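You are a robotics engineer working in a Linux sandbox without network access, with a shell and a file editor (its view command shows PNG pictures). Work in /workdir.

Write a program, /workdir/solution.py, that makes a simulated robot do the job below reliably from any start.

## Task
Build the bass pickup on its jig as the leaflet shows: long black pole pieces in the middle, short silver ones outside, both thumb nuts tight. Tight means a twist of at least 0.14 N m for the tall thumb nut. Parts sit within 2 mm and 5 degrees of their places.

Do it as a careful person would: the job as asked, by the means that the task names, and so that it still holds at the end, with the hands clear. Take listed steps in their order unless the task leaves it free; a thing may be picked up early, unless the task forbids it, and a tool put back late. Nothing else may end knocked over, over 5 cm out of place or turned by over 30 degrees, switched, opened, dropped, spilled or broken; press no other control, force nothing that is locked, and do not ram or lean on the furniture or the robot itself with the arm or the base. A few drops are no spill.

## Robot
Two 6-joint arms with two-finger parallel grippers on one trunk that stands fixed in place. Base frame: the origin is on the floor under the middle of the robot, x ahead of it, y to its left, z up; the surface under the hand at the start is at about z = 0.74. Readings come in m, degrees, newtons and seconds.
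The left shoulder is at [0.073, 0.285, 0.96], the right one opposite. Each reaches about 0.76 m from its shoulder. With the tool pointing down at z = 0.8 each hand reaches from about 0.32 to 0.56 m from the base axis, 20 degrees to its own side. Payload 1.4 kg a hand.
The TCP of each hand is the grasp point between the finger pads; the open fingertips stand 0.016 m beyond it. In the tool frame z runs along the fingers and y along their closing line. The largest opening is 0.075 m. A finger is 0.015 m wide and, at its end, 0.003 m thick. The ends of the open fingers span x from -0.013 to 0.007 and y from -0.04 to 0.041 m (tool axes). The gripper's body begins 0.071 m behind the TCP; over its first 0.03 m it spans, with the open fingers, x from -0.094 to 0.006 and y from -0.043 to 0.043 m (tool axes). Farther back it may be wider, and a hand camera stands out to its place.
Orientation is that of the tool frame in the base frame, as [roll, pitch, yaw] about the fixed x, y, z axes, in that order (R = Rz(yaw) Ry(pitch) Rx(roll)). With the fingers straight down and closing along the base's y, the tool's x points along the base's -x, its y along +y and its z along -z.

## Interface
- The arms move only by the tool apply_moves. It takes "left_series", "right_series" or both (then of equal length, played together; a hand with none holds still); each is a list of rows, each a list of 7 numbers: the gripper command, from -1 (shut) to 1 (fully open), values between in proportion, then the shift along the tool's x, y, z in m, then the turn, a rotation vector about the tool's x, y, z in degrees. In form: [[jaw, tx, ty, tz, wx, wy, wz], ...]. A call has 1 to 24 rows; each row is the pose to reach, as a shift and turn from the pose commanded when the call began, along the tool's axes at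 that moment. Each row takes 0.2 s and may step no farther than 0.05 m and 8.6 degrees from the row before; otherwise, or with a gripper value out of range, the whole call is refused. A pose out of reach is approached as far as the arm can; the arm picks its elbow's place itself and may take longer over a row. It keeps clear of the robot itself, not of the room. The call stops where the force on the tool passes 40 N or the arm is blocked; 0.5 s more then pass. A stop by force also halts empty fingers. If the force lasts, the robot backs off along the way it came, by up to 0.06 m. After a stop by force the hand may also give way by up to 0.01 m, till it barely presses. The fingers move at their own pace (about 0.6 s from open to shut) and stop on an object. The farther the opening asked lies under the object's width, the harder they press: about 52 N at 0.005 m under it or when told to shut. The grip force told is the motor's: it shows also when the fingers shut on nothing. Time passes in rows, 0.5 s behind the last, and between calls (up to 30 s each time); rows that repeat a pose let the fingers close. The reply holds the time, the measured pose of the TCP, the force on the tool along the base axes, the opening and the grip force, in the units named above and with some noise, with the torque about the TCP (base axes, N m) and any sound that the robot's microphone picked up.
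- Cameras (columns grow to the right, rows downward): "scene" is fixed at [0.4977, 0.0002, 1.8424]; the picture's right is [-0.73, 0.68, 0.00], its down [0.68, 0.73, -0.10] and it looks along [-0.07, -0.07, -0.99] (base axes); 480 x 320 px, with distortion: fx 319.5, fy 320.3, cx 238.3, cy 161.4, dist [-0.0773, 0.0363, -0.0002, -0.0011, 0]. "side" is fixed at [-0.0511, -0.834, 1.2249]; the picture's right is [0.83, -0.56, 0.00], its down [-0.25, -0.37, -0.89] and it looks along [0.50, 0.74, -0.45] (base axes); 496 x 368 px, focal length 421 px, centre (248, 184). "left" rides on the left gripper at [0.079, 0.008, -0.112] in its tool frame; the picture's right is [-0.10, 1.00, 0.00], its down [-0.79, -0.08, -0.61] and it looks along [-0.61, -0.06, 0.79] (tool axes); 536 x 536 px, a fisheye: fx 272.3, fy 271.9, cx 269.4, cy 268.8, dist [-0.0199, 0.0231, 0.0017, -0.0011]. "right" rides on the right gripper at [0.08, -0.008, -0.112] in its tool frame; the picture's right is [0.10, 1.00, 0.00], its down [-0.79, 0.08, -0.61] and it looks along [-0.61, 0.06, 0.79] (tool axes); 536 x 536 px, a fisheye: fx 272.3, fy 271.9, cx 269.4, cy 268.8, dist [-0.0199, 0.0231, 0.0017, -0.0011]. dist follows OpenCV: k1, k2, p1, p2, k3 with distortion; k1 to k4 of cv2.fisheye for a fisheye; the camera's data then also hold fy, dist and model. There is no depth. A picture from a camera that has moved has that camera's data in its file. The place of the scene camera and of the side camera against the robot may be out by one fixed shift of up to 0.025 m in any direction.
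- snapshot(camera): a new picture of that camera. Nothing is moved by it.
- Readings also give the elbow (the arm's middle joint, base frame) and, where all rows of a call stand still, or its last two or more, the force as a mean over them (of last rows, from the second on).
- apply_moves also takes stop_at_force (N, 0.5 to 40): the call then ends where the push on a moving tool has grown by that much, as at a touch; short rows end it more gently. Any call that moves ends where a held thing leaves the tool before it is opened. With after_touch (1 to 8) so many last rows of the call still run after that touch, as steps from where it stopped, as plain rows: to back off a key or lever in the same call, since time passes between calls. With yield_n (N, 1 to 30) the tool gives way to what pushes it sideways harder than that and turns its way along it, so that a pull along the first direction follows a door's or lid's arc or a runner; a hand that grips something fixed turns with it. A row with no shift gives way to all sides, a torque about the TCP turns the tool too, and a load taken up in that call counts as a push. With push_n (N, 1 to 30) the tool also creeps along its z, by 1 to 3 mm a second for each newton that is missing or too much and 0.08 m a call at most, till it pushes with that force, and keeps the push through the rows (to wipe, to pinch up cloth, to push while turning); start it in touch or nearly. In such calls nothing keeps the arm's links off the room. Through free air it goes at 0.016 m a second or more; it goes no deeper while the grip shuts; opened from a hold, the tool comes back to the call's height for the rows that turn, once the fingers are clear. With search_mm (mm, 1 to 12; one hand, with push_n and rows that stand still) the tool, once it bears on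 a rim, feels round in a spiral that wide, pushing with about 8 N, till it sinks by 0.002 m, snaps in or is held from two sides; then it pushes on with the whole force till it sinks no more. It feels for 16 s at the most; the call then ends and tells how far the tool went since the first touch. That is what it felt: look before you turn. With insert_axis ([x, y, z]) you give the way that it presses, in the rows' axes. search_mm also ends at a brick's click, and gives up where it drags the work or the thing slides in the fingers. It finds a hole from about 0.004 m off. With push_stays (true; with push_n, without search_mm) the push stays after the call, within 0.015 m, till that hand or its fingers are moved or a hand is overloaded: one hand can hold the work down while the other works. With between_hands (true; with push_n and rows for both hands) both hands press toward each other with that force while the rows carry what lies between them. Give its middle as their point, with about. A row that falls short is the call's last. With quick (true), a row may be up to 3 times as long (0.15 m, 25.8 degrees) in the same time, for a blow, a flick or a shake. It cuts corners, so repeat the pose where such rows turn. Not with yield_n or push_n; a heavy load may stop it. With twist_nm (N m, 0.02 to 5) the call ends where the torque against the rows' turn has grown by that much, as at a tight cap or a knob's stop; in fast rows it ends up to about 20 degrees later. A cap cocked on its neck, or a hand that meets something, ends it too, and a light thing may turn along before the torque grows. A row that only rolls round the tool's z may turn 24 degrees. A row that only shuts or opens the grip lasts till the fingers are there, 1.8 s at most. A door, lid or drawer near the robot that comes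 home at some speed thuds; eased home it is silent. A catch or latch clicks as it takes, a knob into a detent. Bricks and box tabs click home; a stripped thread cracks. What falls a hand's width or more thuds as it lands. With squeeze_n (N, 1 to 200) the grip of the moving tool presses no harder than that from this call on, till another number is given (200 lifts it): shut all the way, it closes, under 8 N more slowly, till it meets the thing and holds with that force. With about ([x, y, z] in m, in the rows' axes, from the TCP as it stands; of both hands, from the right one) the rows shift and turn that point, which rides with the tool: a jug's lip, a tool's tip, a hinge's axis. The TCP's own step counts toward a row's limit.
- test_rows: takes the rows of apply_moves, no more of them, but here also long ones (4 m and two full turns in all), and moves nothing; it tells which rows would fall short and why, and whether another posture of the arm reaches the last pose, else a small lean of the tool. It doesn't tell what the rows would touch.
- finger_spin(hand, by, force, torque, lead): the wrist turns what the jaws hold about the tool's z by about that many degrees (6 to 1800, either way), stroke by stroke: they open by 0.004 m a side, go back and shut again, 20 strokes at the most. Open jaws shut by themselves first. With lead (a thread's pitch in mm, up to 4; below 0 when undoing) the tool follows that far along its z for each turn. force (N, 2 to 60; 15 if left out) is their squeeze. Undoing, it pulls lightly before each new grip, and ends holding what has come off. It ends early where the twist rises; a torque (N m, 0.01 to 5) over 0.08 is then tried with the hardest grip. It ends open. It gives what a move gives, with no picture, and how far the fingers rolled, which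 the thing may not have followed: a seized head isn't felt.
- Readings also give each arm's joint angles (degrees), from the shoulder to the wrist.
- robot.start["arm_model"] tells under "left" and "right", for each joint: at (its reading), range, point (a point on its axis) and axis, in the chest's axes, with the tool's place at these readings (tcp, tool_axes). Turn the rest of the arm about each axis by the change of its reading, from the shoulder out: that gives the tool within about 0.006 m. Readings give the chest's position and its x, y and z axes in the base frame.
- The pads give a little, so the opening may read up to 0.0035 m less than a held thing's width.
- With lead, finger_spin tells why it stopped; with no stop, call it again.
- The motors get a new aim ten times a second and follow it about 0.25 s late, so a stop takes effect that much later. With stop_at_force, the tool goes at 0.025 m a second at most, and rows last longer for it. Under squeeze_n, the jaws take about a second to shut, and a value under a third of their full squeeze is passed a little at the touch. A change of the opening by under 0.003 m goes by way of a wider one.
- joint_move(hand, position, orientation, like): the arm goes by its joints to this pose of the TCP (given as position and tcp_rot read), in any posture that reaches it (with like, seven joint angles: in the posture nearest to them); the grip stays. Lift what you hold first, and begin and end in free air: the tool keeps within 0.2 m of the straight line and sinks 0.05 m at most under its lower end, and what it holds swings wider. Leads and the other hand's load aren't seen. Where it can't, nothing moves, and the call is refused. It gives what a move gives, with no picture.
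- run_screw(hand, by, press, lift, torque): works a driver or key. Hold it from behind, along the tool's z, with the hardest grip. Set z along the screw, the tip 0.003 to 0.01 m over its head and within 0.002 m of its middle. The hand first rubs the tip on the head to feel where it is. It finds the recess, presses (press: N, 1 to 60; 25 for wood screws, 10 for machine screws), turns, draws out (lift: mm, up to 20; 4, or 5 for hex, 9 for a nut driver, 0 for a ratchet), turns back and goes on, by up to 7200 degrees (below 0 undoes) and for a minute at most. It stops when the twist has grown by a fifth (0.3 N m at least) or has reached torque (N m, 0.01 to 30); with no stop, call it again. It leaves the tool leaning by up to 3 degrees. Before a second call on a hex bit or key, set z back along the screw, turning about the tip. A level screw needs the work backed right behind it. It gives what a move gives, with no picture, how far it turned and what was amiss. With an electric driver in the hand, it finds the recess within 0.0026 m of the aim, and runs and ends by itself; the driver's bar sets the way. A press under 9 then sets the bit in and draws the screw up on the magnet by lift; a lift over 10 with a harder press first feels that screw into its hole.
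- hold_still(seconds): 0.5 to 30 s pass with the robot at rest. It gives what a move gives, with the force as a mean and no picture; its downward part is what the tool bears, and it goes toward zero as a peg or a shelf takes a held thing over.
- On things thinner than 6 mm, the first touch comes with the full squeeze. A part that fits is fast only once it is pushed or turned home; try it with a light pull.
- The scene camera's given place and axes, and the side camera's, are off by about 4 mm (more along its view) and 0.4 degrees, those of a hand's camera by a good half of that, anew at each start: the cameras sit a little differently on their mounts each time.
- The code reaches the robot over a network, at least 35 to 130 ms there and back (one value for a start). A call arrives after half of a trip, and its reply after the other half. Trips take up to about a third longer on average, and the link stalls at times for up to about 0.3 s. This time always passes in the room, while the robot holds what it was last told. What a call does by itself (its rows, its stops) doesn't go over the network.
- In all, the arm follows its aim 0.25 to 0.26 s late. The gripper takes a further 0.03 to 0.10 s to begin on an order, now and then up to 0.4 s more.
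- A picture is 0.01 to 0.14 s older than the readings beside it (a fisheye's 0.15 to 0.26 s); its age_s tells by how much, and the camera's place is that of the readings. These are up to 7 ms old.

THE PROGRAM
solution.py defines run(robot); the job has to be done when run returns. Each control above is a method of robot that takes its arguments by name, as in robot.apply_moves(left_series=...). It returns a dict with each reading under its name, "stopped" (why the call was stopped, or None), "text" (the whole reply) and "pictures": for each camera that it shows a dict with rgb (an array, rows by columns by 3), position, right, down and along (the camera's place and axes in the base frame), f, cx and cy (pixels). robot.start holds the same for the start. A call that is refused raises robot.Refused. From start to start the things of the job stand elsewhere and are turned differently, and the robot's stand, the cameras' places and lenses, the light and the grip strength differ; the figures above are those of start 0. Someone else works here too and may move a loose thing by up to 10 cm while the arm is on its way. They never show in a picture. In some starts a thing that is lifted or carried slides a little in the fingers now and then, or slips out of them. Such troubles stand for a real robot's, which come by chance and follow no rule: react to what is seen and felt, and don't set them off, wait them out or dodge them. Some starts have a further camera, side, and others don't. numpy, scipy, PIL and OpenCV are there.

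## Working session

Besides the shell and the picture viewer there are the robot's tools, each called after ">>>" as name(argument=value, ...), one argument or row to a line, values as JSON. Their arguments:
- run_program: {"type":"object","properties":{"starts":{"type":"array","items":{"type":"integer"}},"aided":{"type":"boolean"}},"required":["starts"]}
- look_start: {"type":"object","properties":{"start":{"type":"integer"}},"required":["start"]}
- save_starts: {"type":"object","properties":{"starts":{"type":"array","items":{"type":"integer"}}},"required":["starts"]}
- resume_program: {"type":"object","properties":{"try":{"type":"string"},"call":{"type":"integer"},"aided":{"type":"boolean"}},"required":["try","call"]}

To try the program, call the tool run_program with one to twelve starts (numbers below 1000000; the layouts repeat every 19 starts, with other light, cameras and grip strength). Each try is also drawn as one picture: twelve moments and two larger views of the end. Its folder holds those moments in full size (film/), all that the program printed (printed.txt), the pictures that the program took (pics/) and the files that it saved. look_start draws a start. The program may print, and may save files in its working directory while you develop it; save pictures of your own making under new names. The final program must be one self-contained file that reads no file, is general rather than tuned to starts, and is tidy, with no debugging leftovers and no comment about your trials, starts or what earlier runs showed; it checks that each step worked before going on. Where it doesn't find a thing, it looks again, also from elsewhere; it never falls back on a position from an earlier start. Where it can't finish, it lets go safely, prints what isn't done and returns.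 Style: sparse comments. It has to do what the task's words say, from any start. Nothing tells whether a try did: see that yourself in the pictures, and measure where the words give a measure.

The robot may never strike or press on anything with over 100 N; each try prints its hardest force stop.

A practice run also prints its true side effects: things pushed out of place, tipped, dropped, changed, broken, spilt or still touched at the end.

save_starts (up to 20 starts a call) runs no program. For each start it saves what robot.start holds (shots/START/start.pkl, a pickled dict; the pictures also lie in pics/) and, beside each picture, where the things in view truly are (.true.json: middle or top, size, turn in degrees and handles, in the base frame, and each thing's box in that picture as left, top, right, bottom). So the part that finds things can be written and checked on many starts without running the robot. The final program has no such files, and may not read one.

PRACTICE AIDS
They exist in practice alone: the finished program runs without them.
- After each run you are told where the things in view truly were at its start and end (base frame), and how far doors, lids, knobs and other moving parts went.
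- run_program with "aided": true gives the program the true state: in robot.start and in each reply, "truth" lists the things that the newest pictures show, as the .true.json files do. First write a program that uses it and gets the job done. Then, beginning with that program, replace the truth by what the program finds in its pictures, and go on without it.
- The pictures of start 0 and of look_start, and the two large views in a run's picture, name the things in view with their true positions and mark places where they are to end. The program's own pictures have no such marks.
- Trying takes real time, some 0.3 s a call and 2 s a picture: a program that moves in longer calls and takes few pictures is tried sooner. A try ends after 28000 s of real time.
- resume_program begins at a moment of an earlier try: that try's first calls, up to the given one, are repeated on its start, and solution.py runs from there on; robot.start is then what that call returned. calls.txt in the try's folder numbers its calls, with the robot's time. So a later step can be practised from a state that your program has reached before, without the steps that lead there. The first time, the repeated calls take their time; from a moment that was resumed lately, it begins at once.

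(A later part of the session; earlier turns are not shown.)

```bash
cd /workdir; cat src/f_plan.py src/g_find.py
```

```text
# ---------------------------------------------------------------- grips

FINGERTIPS = np.array([(x, 0, 15.5) for x in (6.5, -1)]) * MM
TRAVEL = 0.845
ROUND = ("long pole", "short pole", "nut")
RAKED = ("spacer", "bar", "coil", "shell")
ALL_ROUND = range(0, 360, 30)

# Where the fingers take a part, which ways they may close there, its width there, how high over its underside
# the fingertips stay, and how poor the grip is. A rough grip serves only to move the part on the table.
Style = collections.namedtuple("Style", "at yaws width tip cost")
ROUGH = 1.5
STYLES = {
    "plate": [Style((39.5, 0), (0, 180), 34.5, 5.5, 0)] + [Style((39.5, y), ALL_ROUND, 2.5, 6, ROUGH) for y in (16, -16)],
    "spacer": [Style((0, 0), (0,), 8, 0.8, 0), Style((0, 0), (90,), 48, 0.8, 1)],
    "bar": [Style((0, 0), (0,), 21, 1, 0), Style((22, 0), (0, 180), 21, 1, ROUGH), Style((0, 0), (90,), 69, 1, 2)],
    "coil": [Style((0, 0), (0,), 20.7, 1.5, 0), Style((26, 0), (0, 180), 20.7, 1.5, ROUGH), Style((0, 0), (0,), 20.7, 6, ROUGH)],
    "long pole": [Style((0, 0), (0,), 9.5, 16.5, 0)],
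    "short pole": [Style((0, 0), (0,), 9.5, 14.5, 0)],
    "shell": [Style((0, 0), (0,), 59.1, 7, 0), Style((30, 0), (0, 180), 59.1, 4, ROUGH), Style((0, 0), (0,), 59.1, 13.5, ROUGH)],
    "nut": [Style((0, 0), (0,), 20, 20.5, 0)],
}
Hold = collections.namedtuple("Hold", "style pad G")
Grip = collections.namedtuple("Grip", "cost arm hold like opening")
Way = collections.namedtuple("Way", "cost take put")


def holds(kind):
    """The ways to hold a part; G is the tool in the part's frame, pad is the point of the tool that pinches."""
    pad = np.array([0.5 if kind in ROUND or kind == "plate" else 2.5, 0, 12]) * MM
    for style, pitch in itertools.product(STYLES[kind], range(-50, 66, 5)):
        for yaw in style.yaws:
            R = downward(yaw, pitch)
            rise = ((pad - FINGERTIPS) @ R[2]).max()
            yield Hold(style, pad, frame(np.array([*style.at, style.tip]) * MM + UP * rise - R @ pad, R))


def likenesses(kind):
    """The turns after which a part looks the same."""
    turns = [place(yaw=yaw) for yaw in range(0, 360, 15 if kind in ROUND else 180)]
    flip = frame(2 * SHAPES[kind].middle, rot("x", 180))
    return np.array(turns + [flip @ T for T in turns if "pole" in kind])


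def off_table(tools):
    """The tool frames, lifted where the fingertips would touch the table, and by how much."""
    lift = np.maximum(0, TABLE + 0.7 * MM - tools[..., 2, 3] - (tools[..., 2, :3] @ FINGERTIPS.T).min(-1))
    tools = tools.copy()
    tools[..., 2, 3] += lift
    return tools, lift


def bearing(arm, point):
    d = point - shoulder(arm.side)
    return np.arctan2(d[1], d[0]) / DEG


def hand_points(opening):
    """Points on the hand in the tool frame, and the room that each needs."""
    points = []
    for z, back, thick in ((15.5, -1, 2.6), (12, -5.5, 3.2), (8, -11, 3.9), (3, -15.5, 4.8), (-4, -22, 6), (-12, -29, 7.4),
                           (-26, -42, 13.5), (-42, -57, 20), (-56, -70, 27)):
        for share, side in itertools.product(np.linspace(0, 1, 3 if z > 5 else 6), (1, -1)):
            for y in (0, thick + (2.6 - thick) * share * 0.7):
                points.append((6.5 + (back - 6.5) * share, side * (opening / 2 + y), z, max(0, 4 - z) * 0.08))
    points += [(x, y, z, 6) for x in np.linspace(-94, 6, 6) for y in np.linspace(-47, 47, 6) for z in (-60, -100)]
    points += [(x, y, -112, 6) for x in (25, 45) for y in (-12, 12)] + [(80, y, -112, 20) for y in (-8, 8)]
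    points = np.array(points) * MM
    return points[:, :3], points[:, 3]


OPEN_HAND = hand_points(75)[0]


def room_for(points, need, things):
    """The least clearance, in mm, of points in the room from things given as (shape, frame)."""
    room = 0.03
    for shape, T in things:
        local = apply(inv(T), points)
        near = np.linalg.norm(local - shape.middle, axis=1) < shape.radius + 0.04
        if near.any():
            room = min(room, (shape.clearance(local[near]) - need[near]).min())
    return room / MM


def effort(arm, tools):
    """How ill the tool frames suit the arm; infinite where it can't come down to them."""
    tools, lift = off_table(tools)
    high = tools.copy()
    high[..., 2, 3] += 0.03
    margin = np.minimum(arm.margin(tools), arm.margin(high))
    pitch, roll = np.arcsin(np.clip(-tools[..., 2, 0], -1, 1)) / DEG, np.arcsin(np.clip(tools[..., 2, 1], -1, 1)) / DEG
    stretch = np.maximum(0, 88 - arm.ideal(tools)[..., 2])
    cost = (np.maximum(0, 12 - margin) / 8) ** 2 + (stretch / 32) ** 2 + ((pitch - 5) / 35) ** 2 + (roll / 25) ** 2
    cost = cost + arm.shunned(tools)
    return np.where((margin > 1) & (lift < 3 * MM) & (tools[..., 2, 2] < -0.35), cost, np.inf)


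class Planner:
    """Finds grips that take one part from place to place."""

    def __init__(self, world, arms, thing):
        self.arms, self.kind, self.shape = arms, thing.kind, thing.shape
        self.others = [(t.shape, t.T) for t in world.things if t is not thing]
        self.holds, self.likes = list(holds(thing.kind)), likenesses(thing.kind)
        self.outline = self.shape.rims[::max(1, len(self.shape.rims) // 40), :3]
        self.G = self.likes @ np.array([hold.G for hold in self.holds])[:, None]
        self.costs = np.array([hold.style.cost for hold in self.holds])

    def efforts(self, arm, T, seated):
        cost = effort(arm, T @ self.G)
        if seated:
            cost[self.costs >= ROUGH] = np.inf
            if self.kind == "nut":
                cost = np.max([np.roll(cost, k, 1) for k in range(7)], 0)
        return cost

    def room(self, tool, opening, T):
        """The room, in mm, that the hand has beside the part at T."""
        points, need = hand_points(opening)
        points = apply(tool, points)
        return min(room_for(points + UP * 1.5 * MM, need, self.others), room_for(points, need, [(self.shape, T)]) + 2,
                   (points[:, 2] - TABLE - need).min() / MM + 3.3)

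    def grip(self, arm, h, T, efforts, seated=False):
        """The best grip with this hold that has room, or None."""
        hold, best = self.holds[h], None
        for k in np.argsort(efforts):
            if efforts[k] >= (best.cost if best else np.inf):
                break
            tool = off_table(T @ self.G[h, k])[0]
            for gap in (7, 4.5, 2.5 if seated else 3):
                opening = min(hold.style.width + 2 * gap, 75)
                room = self.room(tool, opening, T)
                cost = efforts[k] + (max(0, 4 - room) / 2.5) ** 2 + (7 - gap) / (15 if seated else 5)
                if room > 0.8 and (not best or cost < best.cost):
                    best = Grip(cost, arm, hold, self.likes[k], opening * MM)
                if room >= 4:
                    break
        return best

    def grips(self, T, seated, count):
        """Some of the best grips at T."""
        found = []
        for arm in self.arms:
            efforts = self.efforts(arm, T, seated)
            order = [h for h in np.argsort(efforts.min(1) + self.costs) if efforts[h].min() < np.inf]
            found += itertools.islice(filter(None, (self.grip(arm, h, T, efforts[h], seated) for h in order)), count)
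        return found

    def direct(self, T, goal, seated=True):
        """The best way from T to the goal without letting go, or None."""
        options, best = [], None
        for arm in self.arms:
            here, there = self.efforts(arm, T, False), self.efforts(arm, goal, seated)
            bounds = here.min(1) + there.min(1) + self.costs
            options += [(bounds[h], arm, h, here[h], there[h]) for h in np.flatnonzero(bounds < np.inf)]
        for bound, arm, h, here, there in sorted(options, key=lambda option: option[0]):
            if best and bound >= best.cost:
                break
            take = self.grip(arm, h, T, here)
            put = take and self.grip(arm, h, goal, there, seated)
            if put and (not best or take.cost + put.cost + self.costs[h] < best.cost):
                best = Way(take.cost + put.cost + self.costs[h], take, put)
        return best

    def free_places(self):
        """Frames on the table where the part has room."""
        places = np.array([frame((x, y, TABLE), rot("z", yaw)) for x in np.arange(0.26, 0.58, 0.025)
                           for y in np.arange(-0.45, 0.48, 0.025) for yaw in range(0, 1 if self.kind in ROUND else 180, 30)])
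        points = np.einsum("vij,nj->vni", places[:, :3, :3], self.outline * [1, 1, 0]) + places[:, None, :3, 3]
        room = np.full(len(places), 0.04)
        for shape, T in self.others:
            near = np.linalg.norm(places[:, :3, 3] - T[:3, 3], axis=1) < shape.radius + self.shape.radius + 0.05
            room[near] = np.minimum(room[near], shape.clearance(apply(inv(T), points[near] + UP * 3 * MM)).min(1, initial=1))
        return places[room > 0.014], (0.04 - room[room > 0.014]) * 40

    def least_effort(self, grips, places):
        costs = [effort(g.arm, places[:, None] @ self.likes @ g.hold.G).min(1) + g.cost + g.hold.style.cost for g in grips]
        return np.min(costs + [np.full(len(places), np.inf)], 0)

    def staged(self, T, goal):
        """A way to a place on the table from which there is a good one to the goal, as (cost, way, place), or None."""
        places, cost = self.free_places()
        cost = cost + self.least_effort(self.grips(T, False, 5), places) + self.least_effort(self.grips(goal, True, 4), places)
        cost += np.linalg.norm(places[:, :3, 3] - T[:3, 3], axis=1) * 2
        found = []
        for v in np.argsort(cost)[:30]:
            first = cost[v] < np.inf and len(found) < 4 and self.direct(T, places[v], False)
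            second = first and self.direct(places[v], goal)
            if second:
                found.append((first.cost + second.cost, first, places[v]))
        return min(found, key=lambda option: option[0], default=None)

    def dragged(self, T, point, way):
        """The part's frames as a point of it is drawn along the way, 5 mm apart, while it has room."""
        gyration = (self.shape.high[:2] ** 2).sum() / 4
        for _ in range(16):
            lever = np.cross(UP, T[:3, :3] @ point)
            push = np.linalg.solve(np.eye(3) + np.outer(lever, lever) / gyration, way * 5 * MM)
            T = frame(T[:3, 3] + push, turn(UP * (lever @ push) / gyration) @ T[:3, :3])
            points = apply(T, self.outline) + UP * 2 * MM
            if abs(T[:3, 1] @ way) < 0.45 or room_for(points, np.zeros(len(points)), self.others) < 4:
                return
            yield T

    def raked(self, T):
        """For a part that no grip reaches: shut fingertips hook behind it and draw it nearer. Gives (grip, pull, place)."""
        slab, best = max(self.shape.slabs, key=lambda s: s.z1), (np.inf, None)
        style = Style((0, 0), (), 0, max(1.0, slab.z1 / MM - 5.5), 0)
        for arm, sign, along, swing in itertools.product(self.arms, QUADRANTS, (0.35, 0.75), (-20, -10, 0, 10, 20)):
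            point = np.r_[slab.half * sign * [along, 1], 0]
            heading = bearing(arm, apply(T, point)) + swing
            way, facing = -rot("z", heading)[:, 0], T[:3, 1] * sign[1]
            for pitch in range(20, 56, 5) if facing @ way < -0.6 else ():
                R = downward(heading, pitch)
                tip = apply(T, point + UP * style.tip * MM) + facing * 3.5 * MM - way * 5.5 * MM * np.tan(pitch * DEG)
                hook = frame(tip - R @ FINGERTIPS[0], R)
                cost = float(effort(arm, hook))
                if cost >= best[0] or self.room(hook, 0, T) < 1:
                    continue
                for step, U in enumerate(self.dragged(T, point, way), 1):
                    end = shifted(hook, way * (5 * step + 4) * MM)
                    if self.room(end, 0, raised(T, -99)) < 1:
                        break
                    total = cost + min(9 - step / 5, *[(self.efforts(a, U, False).min(1) + self.costs).min() for a in self.arms])
                    if total < best[0] and step > 3:
                        best = total, (Grip(cost, arm, Hold(style, None, inv(T) @ hook), None, 0.0), end[:3, 3] - hook[:3, 3], U)
        return best[1]


# ---------------------------------------------------------------- finding things

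BENCH = (0.17, 0.80, -0.62, 0.68)
BEHIND = (0.62, 0.90, -0.5, 0.5)
GRID = (np.mgrid[:90, :90][::-1].reshape(2, -1).T + 0.5) / 90
SLID = spread(4, 0.2, 0.2, 5)
TIPPED = spread(4, 7, 9, 5)
LEANING = ("plate", "bar", "coil", "shell")

# How many there are, the least quality of a find, and bounds on its brightness and warmth against the table's.
Looks = collections.namedtuple("Looks", "count least bright warm")
ANY = (-9, 9)
LOOKS = {"tray": Looks(1, 0.32, (-1.2, -0.15), (0.08, 9)),
         "rack": Looks(1, 0.3, (-1.2, -0.15), (0.08, 9)),
         "shell": Looks(1, 0.5, (-0.55, 9), (-0.15, 0.55)),
         "plate": Looks(1, 0.46, ANY, ANY),
         "coil": Looks(2, 0.46, (-9, -0.3), (-0.2, 0.4)),
         "spacer": Looks(2, 0.44, (-0.15, 9), (0.0, 0.65)),
         "nut": Looks(2, 0.45, ANY, (0.15, 9)),
         "bar": Looks(1, 0.45, (-0.8, -0.1), (-0.15, 0.1)),
         "long pole": Looks(4, 0.47, (-9, -0.4), (-9, 0.25)),
         "short pole": Looks(4, 0.33, (-0.4, 9), (-9, 0.2))}
HOLDERS = {"spacer": "tray", "long pole": "rack", "short pole": "rack"}


def level_cov(T, xy, z, tilt, yaw):
    """A spread along the room's axes, for a frame that may lie on its side."""
    A = np.kron(np.eye(2), T[:3, :3].T)
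    return A @ spread(xy, z, tilt, yaw) @ A.T


def around(point, radius):
    return point[0] - radius, point[0] + radius, point[1] - radius, point[1] + radius


def clear_part(view):
    """A mask of the picture without the hand."""
    rows, cols = view.rgb.shape[:2]
    uv = GRID * (cols, rows)
    jaws, T = view.screens[0]
    hidden = jaws.blocks(apply(inv(T), view.rays(uv) * 0.3), inv(T)[:3, 3], 2 * MM)
    mask = (view.within(uv, 8) & ~hidden).reshape(90, 90).astype(np.float32)
    return cv2.resize(cv2.erode(mask, np.ones((2, 2))), (cols, rows))


def clearness(view, shape, T):
    """How well the picture shows a shape at T."""
    seen = inv(view.camera().T) @ T
    eye = inv(seen)[:3, 3]
    share = len(Outline(view, shape, seen, view.screens).p) / max(1, len(shape.edges(eye)[0]))
    steep = (view.camera().T[2, 3] - T[2, 3]) / norm(eye)
    return (share > (0.2 if shape.radius > 0.2 else 0.45)) * share * steep * (0.25 / max(norm(eye), 0.2)) ** 2


class Finder:
    """Looks for things in a set of pictures."""

    def __init__(self, world, views):
        self.world, self.views, self.doubts = world, views, []
        self.masks = [clear_part(view) for view in views]
        for thing in world.things:
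            self.explain(thing)

    def explain(self, thing):
        """The edges of a known thing count for no other."""
        for view, mask in zip(self.views, self.masks):
            T = inv(view.camera().T) @ thing.T
            if thing.kind == "leaflet":
                rays = apply(inv(T), view.rays(GRID * mask.shape[::-1]) * 0.8)
                clear = ~thing.shape.blocks(rays, inv(T)[:3, 3], 6 * MM)
                mask *= cv2.resize(clear.reshape(90, 90).astype(np.float32), mask.shape[::-1]) ** 2
            for u, v in view.lens(apply(T, Outline(view, thing.shape, T).p)):
                cv2.circle(mask, (int(u + 0.5), int(v + 0.5)), 2, 0, -1)

    def weights(self, shape, T):
        return np.array([clearness(view, shape, T) for view in self.views])

    def settle(self, kind, pose, cov):
        """Adds a thing near the pose and fits it to the best pictures. Gives it and its mean quality."""
        thing = self.world.add(kind, pose, cov)
        weights = self.weights(thing.shape, thing.T)
        order = [k for k in np.argsort(-weights)[:4] if weights[k] > max(0.05, 0.15 * weights.max())]
        quality = [self.world.observe(self.views[k], thing) for k in order]
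        return thing, np.dot(quality, weights[order]) / (weights[order].sum() + 0.05)

    def rate(self, kind, pose, cov):
        with self.world.supposing():
            thing, quality = self.settle(kind, pose, cov)
            taken = any(overlap(thing, other) for other in self.world.things if other is not thing)
            if not pose.H.any():
                quality *= min(1.0, 1.4 - 1.2 * self.borrowed(thing))
            quality *= 0.85 ** sum(kind == k and norm(thing.centre - p) < 0.008 for k, p in self.world.refuted)
            rests = apply(thing.T, thing.shape.rims[:, :3])[:, 2].min() > TABLE - 0.005 and abs(
                tilt_of(thing.T) - tilt_of(pose.T)) < 32
            at_edge = kind in LEANING and thing.centre[0] < BENCH[0] + 0.07 and thing.T[2, 3] > TABLE + 0.004
            return quality * (rests and not taken and not at_edge and self.coloured(thing)), kind, pose, cov

    def borrowed(self, thing):
        """The share of its edges that lie on those of known things."""
        weights, shares = self.weights(thing.shape, thing.T), []
        order = np.argsort(-weights)[:3]
        for k in order:
            view, T = self.views[k], inv(self.views[k].camera().T) @ thing.T
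            uv = view.lens(apply(T, Outline(view, thing.shape, T, view.screens).p))
            shares.append((view.sample(uv[None], self.masks[k], cv2.INTER_LINEAR) < 0.3).mean() if len(uv) else 0.0)
        return np.dot(shares, weights[order]) / (weights[order].sum() + 1e-6)

    def coloured(self, thing):
        return all(low < value < high for value, (low, high) in zip(self.colour(thing), LOOKS[thing.kind][2:]))

    def colour(self, thing):
        """The brightness of its top against the table's, and how much warmer it is."""
        slab = max(thing.shape.slabs, key=lambda s: s.half.prod() * (s.z1 + 0.01))
        xy = slab.at + slab.half * np.array(list(itertools.product((-0.5, -0.2, 0.2, 0.5), repeat=2)))
        points = apply(thing.T, np.c_[xy, np.full(len(xy), slab.z1)]) if tilt_of(thing.T) < 45 else apply(
            thing.T, np.c_[xy / 2, np.linspace(0.2, 0.8, len(xy)) * slab.z1])
        a = np.linspace(0, 2 * np.pi, 40)
        ring = np.vstack([np.c_[thing.centre[:2] + (thing.shape.radius + r) * np.c_[np.cos(a), np.sin(a)], 0 * a + TABLE]
                          for r in (0.02, 0.05, 0.09)])
        found, weights = [], self.weights(thing.shape, thing.T)
        for k in np.argsort(-weights)[:3]:
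            view = self.views[k]
            own, table = (view.lens(apply(inv(view.camera().T), p))[None] for p in (points, ring))
            own, table = np.median(view.sample(own)[0], 0), view.sample(table)[0][view.sample(table, self.masks[k])[0] > 0.5]
            if weights[k] > 0.05 and len(table) > 9:
                table = table[np.argsort(np.ptp(table, axis=1) / (table.mean(1) + 1) - table.mean(1) / 500)[:len(table) // 2]]
                ratio = np.log((own.clip(0) + 8) / (np.median(table, 0) + 8))
                found.append((ratio.mean(), ratio[0] - ratio[2]))
        return np.median(found, 0) if found else np.zeros(2)

    def accept(self, options):
        quality, kind, *best = max(options, key=lambda option: option[0], default=(0, "nut"))
        if quality > LOOKS[kind].least:
            thing, _ = self.settle(kind, *best)
            self.explain(thing)
            for holder in self.world.all(HOLDERS.get(kind)):
                if holder.shape.slabs[0].distance(apply(inv(holder.T), thing.centre)[:2], holes=False) < 0:
                    thing.put(thing.pose, 0.0, holder)
            trace("  found", thing, quality, *self.colour(thing))
            return thing

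    def missing(self, kind):
        return LOOKS[kind].count - len(self.world.all(kind))

    def search(self, kind, box, lift=0):
        """Looks in the box for things that rest on the table, or about so many mm over it."""
        options, least = [], LOOKS[kind].least
        for template in TEMPLATES[kind]:
            for _, T in template.spots(self.views, self.masks, box, self.missing(kind) + 3, lift=lift):
                options.append(self.rate(kind, known(T), level_cov(T, 5, 5, 12, 5) if lift else level_cov(T, 3, 0.2, 0.2, 3)))
                if kind in LEANING and options[-1][0] < 0.6 and not lift:
                    leaning = self.rate(kind, known(raised(T, 7)), spread(6, 7, 12, 5))
                    options[-1] = leaning if leaning[0] > options[-1][0] + 0.06 else options[-1]
                if sum(option[0] > least + 0.12 for option in options) >= self.missing(kind):
                    break
        while self.missing(kind) and self.accept(options):
            options = [self.rate(*option[1:]) if option[0] > least else option for option in options if self.missing(kind)]
        self.doubts += [(quality, kind, pose.T[:3, 3]) for quality, kind, pose, _ in options if quality > 0.2]

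    def brighter(self, T, inside, outside):
        """How surely the points inside are whiter than those outside."""
        total = count = 0
        for view, mask in zip(self.views, self.masks):
            uv = view.lens(apply(inv(view.camera().T) @ T, np.stack([inside, outside])))
            weight = (view.sample(uv, mask, cv2.INTER_LINEAR) * view.within(uv)).prod(0)
            white = np.log(view.sample(uv, how=cv2.INTER_LINEAR).min(-1) + 8)
            total, count = total + np.tanh((white[0] - white[1]) / 0.15) @ weight, count + weight.sum()
        return total / (count + 10)

    def search_leaflet(self):
        """Its foot gives a line, and its white margins the place along that."""
        ends = [np.array([(end * x, y, 0) for y in range(-130, 131, 10)]) * MM for end in (1, -1) for x in (205, 216)]
        options = []
        for _, T in TEMPLATES["leaflet"][0].spots(self.views, self.masks, BEHIND, 3):
            with self.world.supposing():
                T = self.settle("leaflet", known(T), level_cov(T, 20, 1, 1, 3))[0].T
            options += [T @ place(x) for x in range(-200, 201, 5)]
        T = max(options, key=lambda T: self.brighter(T, *ends[:2]) + self.brighter(T, *ends[2:]))
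        self.explain(self.world.add("leaflet", known(T), spread(3, 3, 1, 1)))

    def search_holders(self):
        for rack, hole in itertools.product(self.world.all("rack"), RACK_HOLES):
            self.accept([self.rate(kind, rack.pose @ place(*hole, 5), spread(0.5, 0.2, 1, 0.1))
                         for kind in ("long pole", "short pole") if self.missing(kind)])
        for tray, x in itertools.product(self.world.all("tray"), (32.5, -32.5)):
            if self.missing("spacer"):
                self.accept([self.rate("spacer", tray.pose @ place(x, 63.6, 14), spread(1.5, 0.3, 0.5, 2))])

    def search_all(self, box=BENCH):
        for kind in LOOKS:
            if kind in ("spacer", "long pole", "short pole"):
                self.search_holders()
            if self.missing(kind):
                self.search(kind, box)
        for kind in LEANING:
            if self.missing(kind):
                self.search(kind, box, 12)


def overlap(a, b):
    """Whether the first thing lies where the second is."""
    high = a.shape.high
    p = apply(inv(b.T) @ a.T, np.array([(x, 0, z) for x in (-0.6, 0, 0.6) for z in (0.3, 0.7)]) * high)
    holes = b.kind == "rack"
    inside = [(s.distance(p[:, :2], holes) < 0) & (p[:, 2] > s.z0) & (p[:, 2] < s.z1) for s in b.shape.slabs]
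    return np.any(inside, 0).mean() > 0.4
```

```bash
cd /workdir; cat src/h_job.py; cat dev/aid.py dev/x4.py dev/mk.sh dev/brief.sh
```

```text
# ---------------------------------------------------------------- getting about and looking

# Where the left hand's camera looks at first: the spot (None for the jig), yaw, pitch and distance.
TOUR = [(None, -85, 0, 0.24), (None, 25, 0, 0.25), ((0.64, 0.22), 0, 15, 0.30), ((0.55, 0.5), 30, 0, 0.31),
        ((0.30, 0.36), 20, -20, 0.32), ((0.29, 0.1), -50, -20, 0.31)]
JIG_AREA = (0.33, 0.67, -0.22, 0.27)
SWEEP = [np.array([x, y * sign, TABLE]) for x, sign in ((0.29, 1), (0.47, -1), (0.65, 1)) for y in np.arange(-0.51, 0.52, 0.17)]


class Failure(Exception):
    """The job can't be finished."""


class Bench:
    def __init__(self, robot):
        self.robot, self.world = robot, World()
        self.arms = [Arm(robot, self.world, name) for name in SIDE]
        self.jig, self.doubts, self.emptied = None, [], []

    def over(self, arm, T, height=TRAVEL):
        """A frame above T that the arm reaches, clear of the leaflet."""
        T = shifted(T, UP * max(0, height - T[2, 3]))
        inward = unit((shoulder(arm.side) - T[:3, 3]) * [1, 1, 0])
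        nearer = (shifted(T, inward * step) for step in np.arange(0, 0.12, 0.005))
        return next((U for U in nearer if arm.margin(U) > 1 and self.before_leaflet(U)), T)

    def before_leaflet(self, T):
        return all(leaflet.shape.clearance(apply(inv(leaflet.T) @ T, OPEN_HAND)).min() > 0.025
                   for leaflet in self.world.all("leaflet"))

    def travel(self, arm, T, opening=None):
        """Up, across and down to T, once the other hand is out of the way."""
        for other in self.arms:
            if other is not arm and norm(other.T[:3, 3] - self.rest(other)[:3, 3]) > 0.05:
                self.park(other)
        self.cross(arm, T, opening)

    def cross(self, arm, T, opening=None):
        def high(U):
            hanging = apply(U @ arm.held.local, arm.held.shape.rims[::20, :3]) if arm.held else np.zeros((0, 3))
            lowest = np.vstack([apply(U, OPEN_HAND), hanging])[:, 2].min()
            return self.over(arm, U, max(TRAVEL, U[2, 3] + TABLE + 0.08 - lowest))

        start, end = high(arm.T), high(T)
        between = [arm.base @ forward(arm.side, q)[0] for q in np.linspace(arm.ideal(start), arm.ideal(end), 8)[1:-1]]
        arm.go(start, *map(high, between), end, T, opening=opening, free=True)

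    def rest(self, arm):
        return frame((0.2, -0.5 * arm.side, 0.95), downward(-50 * arm.side))

    def park(self, arm):
        self.cross(arm, self.rest(arm))

    def aimed(self, arm, point, yaw, pitch, distance, off=0.4):
        """The tool's frame that has the point in the free part of its camera's picture."""
        R = downward(yaw, pitch)
        return frame(point - R @ (arm.mount.local[:3, 3] + distance * np.array([-np.sin(off), 0, np.cos(off)])), R)

    def view_from(self, arm, spot, yaw, pitch, distance):
        for lean in range(pitch, 60, 3):
            T = self.aimed(arm, np.array([*spot[:2], TABLE]), yaw, lean, distance)
            if arm.margin(T) > 6:
                break
        return self.visit(arm, T)

    def visit(self, arm, T):
        """A picture from T, or from as near to it as the hand gets."""
        with contextlib.suppress(Mishap):
            self.travel(arm, T, opening=0.075)
        return arm.view()

    def views_of(self, point, distance, count=2):
        """The steepest pictures of the point that the hands can take, each from another side."""
        options, views, rays = [], [], []
        for arm, swing, pitch, off, more in itertools.product(
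                self.arms, range(-100, 101, 25), range(-20, 61, 10), (0.1, 0.35), (0, 0.04, 0.1)):
            T = self.aimed(arm, point, bearing(arm, point) + swing, pitch, distance + more, off)
            if T[2, 3] > TRAVEL - 0.02 and arm.margin(T) > 6:
                ray = unit(apply(T, arm.mount.local[:3, 3]) - point)
                options.append((2 * (1 - ray[2]) + 5 * more + 0.1 * arm.shunned(T), ray, arm, T))
        for _ in range(count):
            options.sort(key=lambda o: o[0] + sum(2 * max(0, 0.45 - norm(o[1] - ray)) for ray in rays)
                         + np.abs(o[2].ideal(o[3]) - o[2].q).max() / 600)
            for _, ray, arm, T in itertools.islice((o for o in options if self.before_leaflet(o[3])), 1):
                views.append(self.world.keep(self.with_jig(self.visit(arm, T))))
                rays.append(ray)
        return views

    def with_jig(self, view):
        if clearness(view, self.jig.shape, self.jig.T) > 0.12:
            self.world.observe(view, self.jig, least=0.45)
        return view

    def find_jig(self, arm):
        for yaw, distance in ((25, 0.36), (60, 0.33), (0, 0.33)):
            view = self.view_from(arm, (0.47, -0.05 * arm.side), yaw * arm.side, 0, distance)
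            for _, T in TEMPLATES["jig"][0].spots([view], [clear_part(view)], JIG_AREA, 2, 1.5):
                jig = self.jig or self.world.add("jig", known(T), spread(40, 0.3, 0.05, 8))
                if self.world.observe(view, jig, least=0.45, guess=inv(view.camera().T) @ T) > 0.45:
                    self.jig = jig
                    return view
                if not self.jig:
                    self.world.forget(jig)
        raise Failure("the jig is not to be seen")

    def survey(self):
        for arm in self.arms:
            arm.find_mount(arm.view(self.robot.start["pictures"][arm.name]))
        for arm in self.arms[::-1]:
            self.park(arm)
            if not arm.mounted:
                arm.find_mount(arm.view())
        views = []
        for arm in self.arms:
            views.append(self.world.keep(self.find_jig(arm)))
            for spot, yaw, pitch, distance in TOUR:
                spot = np.array(spot) * [1, -arm.side] if spot else self.jig.centre
                views.append(self.world.keep(self.with_jig(self.view_from(arm, spot, -yaw * arm.side, pitch, distance))))
        finder = Finder(self.world, views)
        finder.search_leaflet()
        finder.search_all()
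        self.doubts = sorted(finder.doubts, key=lambda doubt: -doubt[0])
        for kind in LOOKS:
            for point in self.likely(kind)[:2]:
                if finder.missing(kind):
                    self.search_at(point, kind)

    def likely(self, kind):
        """Places where a part that is missing may be."""
        holders = [holder.centre for holder in self.world.all(HOLDERS.get(kind))]
        return holders + [point for _, doubted, point in self.doubts if doubted == kind]

    def search_at(self, point, kind):
        self.doubts = [doubt for doubt in self.doubts if doubt[1] != kind or norm(doubt[2] - point) > 0.05]
        before = list(self.world.things)
        finder = Finder(self.world, self.views_of(np.array([*point[:2], TABLE + 0.01]), 0.22))
        finder.search_all(around(point, 0.135))
        on_jig = point[2] > TABLE + 0.02 and norm((point - self.jig.centre)[:2]) < 0.15
        for lift in (21, 30, 41):
            if on_jig and finder.missing(kind):
                finder.search(kind, around(self.jig.centre, 0.09), lift)
        for thing in self.world.things:
            thing.fresh = thing.fresh or thing not in before

    def loose(self, kind):
        return [thing for thing in self.world.all(kind) if not thing.seat]

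    def find(self, kind):
        """The loose parts of a kind; looks until there is one."""
        lost = [point for quality, doubted, point in self.doubts if doubted == kind and quality >= 1]
        places = lost + self.emptied[:1] * (not lost) + self.likely(kind)[:5]
        start = places[0] if places else self.jig.centre
        for point in places + sorted(SWEEP, key=lambda p: norm(p - start)):
            if self.loose(kind):
                break
            self.search_at(point, kind)
        if not self.loose(kind):
            raise Failure("no " + kind + " is to be found")
        return self.loose(kind)

    def lose(self, thing, point):
        """The thing is not where it was thought to be, but may be near the point."""
        self.doubts = [(1.0, t.kind, point) for t in self.world.things if thing in (t, t.parent)] + self.doubts
        self.world.forget(thing)


# ================================================================ development harness
import os, pickle, time, io, traceback
np.set_printoptions(precision=2, suppress=True, linewidth=170)
CALLS = [0]; T0 = time.time(); LAST = {}; NPIC = [0]; RECORD = [False]; QUIET = [False]; LIMIT = [6, 4200]
def trace(*a):
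    with open('dbg.txt', 'a') as f:
        print('%4d' % CALLS[0], *[round(float(x), 2) if isinstance(x, float) else x for x in a], file=f)
Arm.__repr__ = lambda s: s.name
Grip.__repr__ = lambda g: '<%s w%.0f@%d p%.0f y%.0f o%.0f c%.1f>' % (g.arm.name, g.hold.style.width, g.hold.style.at[0], np.arcsin(-g.hold.G[2, 0]) / DEG, yaw_of(g.like), g.opening * 1e3, g.cost)
Thing.__repr__ = lambda t: '%s(%.0f,%.0f,%.1f,%.0f,%.1f)' % (t.kind, *(t.T[:2, 3] * 1e3), (t.T[2, 3] - TABLE) * 1e3, yaw_of(t.T), tilt_of(t.T))
class Spy:
    def __init__(s, robot): s.r = robot; s.start = robot.start; s.Refused = robot.Refused
    def __getattr__(s, name):
        if name.startswith('__'): raise AttributeError(name)
        f = getattr(s.r, name)
        def call(**k):
            if time.time() - T0 > LIMIT[1]: raise SystemError('too long')
            r = f(**k); CALLS[0] += 1
            if RECORD[0]: os.makedirs('rec', exist_ok=True); pickle.dump((name, r), open('rec/%04d.pkl' % CALLS[0], 'wb'))
            if name == 'snapshot':
                flush(); LAST['truth'] = r.get('truth'); LAST['cam'] = k['camera']; LAST['call'] = CALLS[0]
            else:
                LAST['reply'] = r
                ex = [l for l in r['text'].split('\n') if not l.startswith(('left_', 'right_', 'chest', 'time_s', 'left joints', 'right joints'))]
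                if ex or r['stopped']: trace('  !', name, r['stopped'], ex)
            return r
        return call
DRAW = []
def flush():
    if not DRAW: return
    os.makedirs('ov', exist_ok=True)
    view = DRAW[0][0]
    pickle.dump(([(kind, view.lens(apply(m.pose, m.outline.p)).astype(np.float32), getattr(m.outline, 'weight', np.zeros(len(m.outline.p))).astype(np.float16), m.quality) for _, kind, m in DRAW],
                 cv2.imencode('.jpg', view.rgb.astype(np.uint8), [1, 95])[1]), open('ov/%04d.pkl' % LAST.get('call', 0), 'wb'))
    trace('   see', LAST.get('call'), LAST.get('cam')[0], ' '.join(LAST.pop('notes', [])))
    DRAW.clear()
_match, _observe = World.match, World.observe
def match(s, view, thing, *a, **k):
    r = _match(s, view, thing, *a, **k); LAST.setdefault('m', []).append(r); return r
def observe(s, view, thing, *a, **k):
    LAST['m'] = []; q = _observe(s, view, thing, *a, **k)
    if LAST['m'] and not QUIET[0]:
        i = int(np.argmin([abs(m[2].quality - q) for m in LAST['m']])); seen, _, m = LAST['m'][i]
        d = untwist(inv(seen.T) @ m.pose) / UNITS
        DRAW.append((view, thing.kind, m)); LAST.setdefault('notes', []).append('%s%s:%.2f(%.1f,%.1f)' % (thing.kind.replace(' ', ''), '*' * i, q, norm(d[:3]), norm(d[3:])))
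    return q
World.match, World.observe = match, observe
_trace = trace
def trace(*a):
    if DRAW and a[0] != '   see': flush()
    _trace(*a)
    if a[0] == 'MISHAP':
        LIMIT[0] -= 1
        if LIMIT[0] < 0: raise SystemError('too many mishaps')
class Pick(pickle.Pickler):
    def persistent_id(s, o):
        if isinstance(o, Spy): return ('robot',)
        if isinstance(o, type) and globals().get(o.__name__) is o: return ('g', o.__name__)
        if isinstance(o, Shape): return ('shape', [k for k, v in SHAPES.items() if v is o][0])
        if isinstance(o, Seat): return ('seat', [i for i, x in enumerate(SEATS) if x is o][0])
        if isinstance(o, View): return ('none',)
def checkpoint(*state):
    os.makedirs('ck', exist_ok=True)
    for a in state[0].arms: a.reply = {k: v for k, v in a.reply.items() if k not in ('pictures', 'truth', 'arm_model')}
    with open('ck/%04d.pkl' % CALLS[0], 'wb') as f: Pick(f).dump(state)
    trace('checkpoint')
def restore(robot, run, call):
    class U(pickle.Unpickler):
        def persistent_load(s, p): return {'robot': lambda: robot, 'g': lambda: globals()[p[1]], 'shape': lambda: SHAPES[p[1]], 'seat': lambda: SEATS[p[1]], 'none': lambda: None}[p[0]]()
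    CALLS[0] = call
    return U(open('/workdir/runs/%s/ck/%04d.pkl' % (run, call), 'rb')).load()
KINDS = {'pickup base plate': 'plate', 'ferrite bar': 'bar', 'maple spacer': 'spacer', 'pickup coil': 'coil', 'short pole piece': 'short pole', 'long pole piece': 'long pole',
         'pickup shell': 'shell', 'tall thumb nut': 'nut', 'pickup parts board': 'tray', 'pole piece rack': 'rack'}
_search_at = Bench.search_at
def search_at(s, point, kind):
    q = QUIET[0]; trace('search_at', point, kind); QUIET[0] = True; _search_at(s, point, kind); QUIET[0] = q
Bench.search_at = search_at
def logline(*v):
    with open('moves.txt', 'a') as f: print(*['%.3f' % x if not isinstance(x, str) else x for x in np.hstack(v[1:]).tolist()], v[0], file=f)
_nudge, _go = Arm.nudge, Arm.go
def nudge(s, change):
    q, d, b = s.q.copy(), s.drag(np.sign(change), s.extra), s.error[12:18].copy(); _nudge(s, change)
    logline('nudge', CALLS[0], s.side, bool(s.held), q, s.sent - q, d, s.q - q, change)
def go(s, *frames, **k):
    q = s.q.copy(); goals = [s.angles(T) for T in frames]; last = goals[-1] - (goals[-2] if len(goals) > 1 else q); d = s.drag(np.sign(last) * (np.abs(last) > .3))
    _go(s, *frames, **k); logline('go', CALLS[0], s.side, k.get('speed', 1), q, s.sent - q, d, s.q - q, last)
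Arm.nudge, Arm.go = nudge, go
def start_number(): return int(os.getcwd().split('start')[-1].split('_')[0])
def keep_layout(job):
    if 'fake' not in os.getcwd(): pickle.dump([(t.kind, t.T) for t in job.world.things], open('layout.pkl', 'wb'))
def guarded(f):
    def run(robot):
        try: f(Spy(robot))
        except Exception: trace(traceback.format_exc()); print(traceback.format_exc()[-600:])
        flush(); trace('cpu', time.process_time(), 'real', time.time() - T0)
    return run
_fill, _survey = Job.fill, Job.survey
def fill(job, seat):
    i = [k for k, x in enumerate(SEATS) if x is seat][0]; checkpoint(job, i); _fill(job, seat); trace('DONE', i, seat.kind, round(job.arms[0].reply['time_s']), round(time.time() - T0))
def survey(job):
    QUIET[0] = True; (fake_survey if 'fake_survey' in globals() else _survey)(job); QUIET[0] = False; trace('surveyed', job.world.things); keep_layout(job)
Job.fill, Job.survey = fill, survey
LIMIT[:] = 9, 5200
run = guarded(run)
#!/bin/bash
cd /workdir; cat src/*.py dev/aid.py dev/$1 > solution.py; python3 -m py_compile solution.py
#!/bin/bash
awk '/ aim /{n++;last=$0;next} / see |checkpoint/{next} {if(n){print substr(last,1,110) "  n=" n;n=0}; print substr($0,1,170)}' /workdir/runs/$1*/dbg.txt
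```

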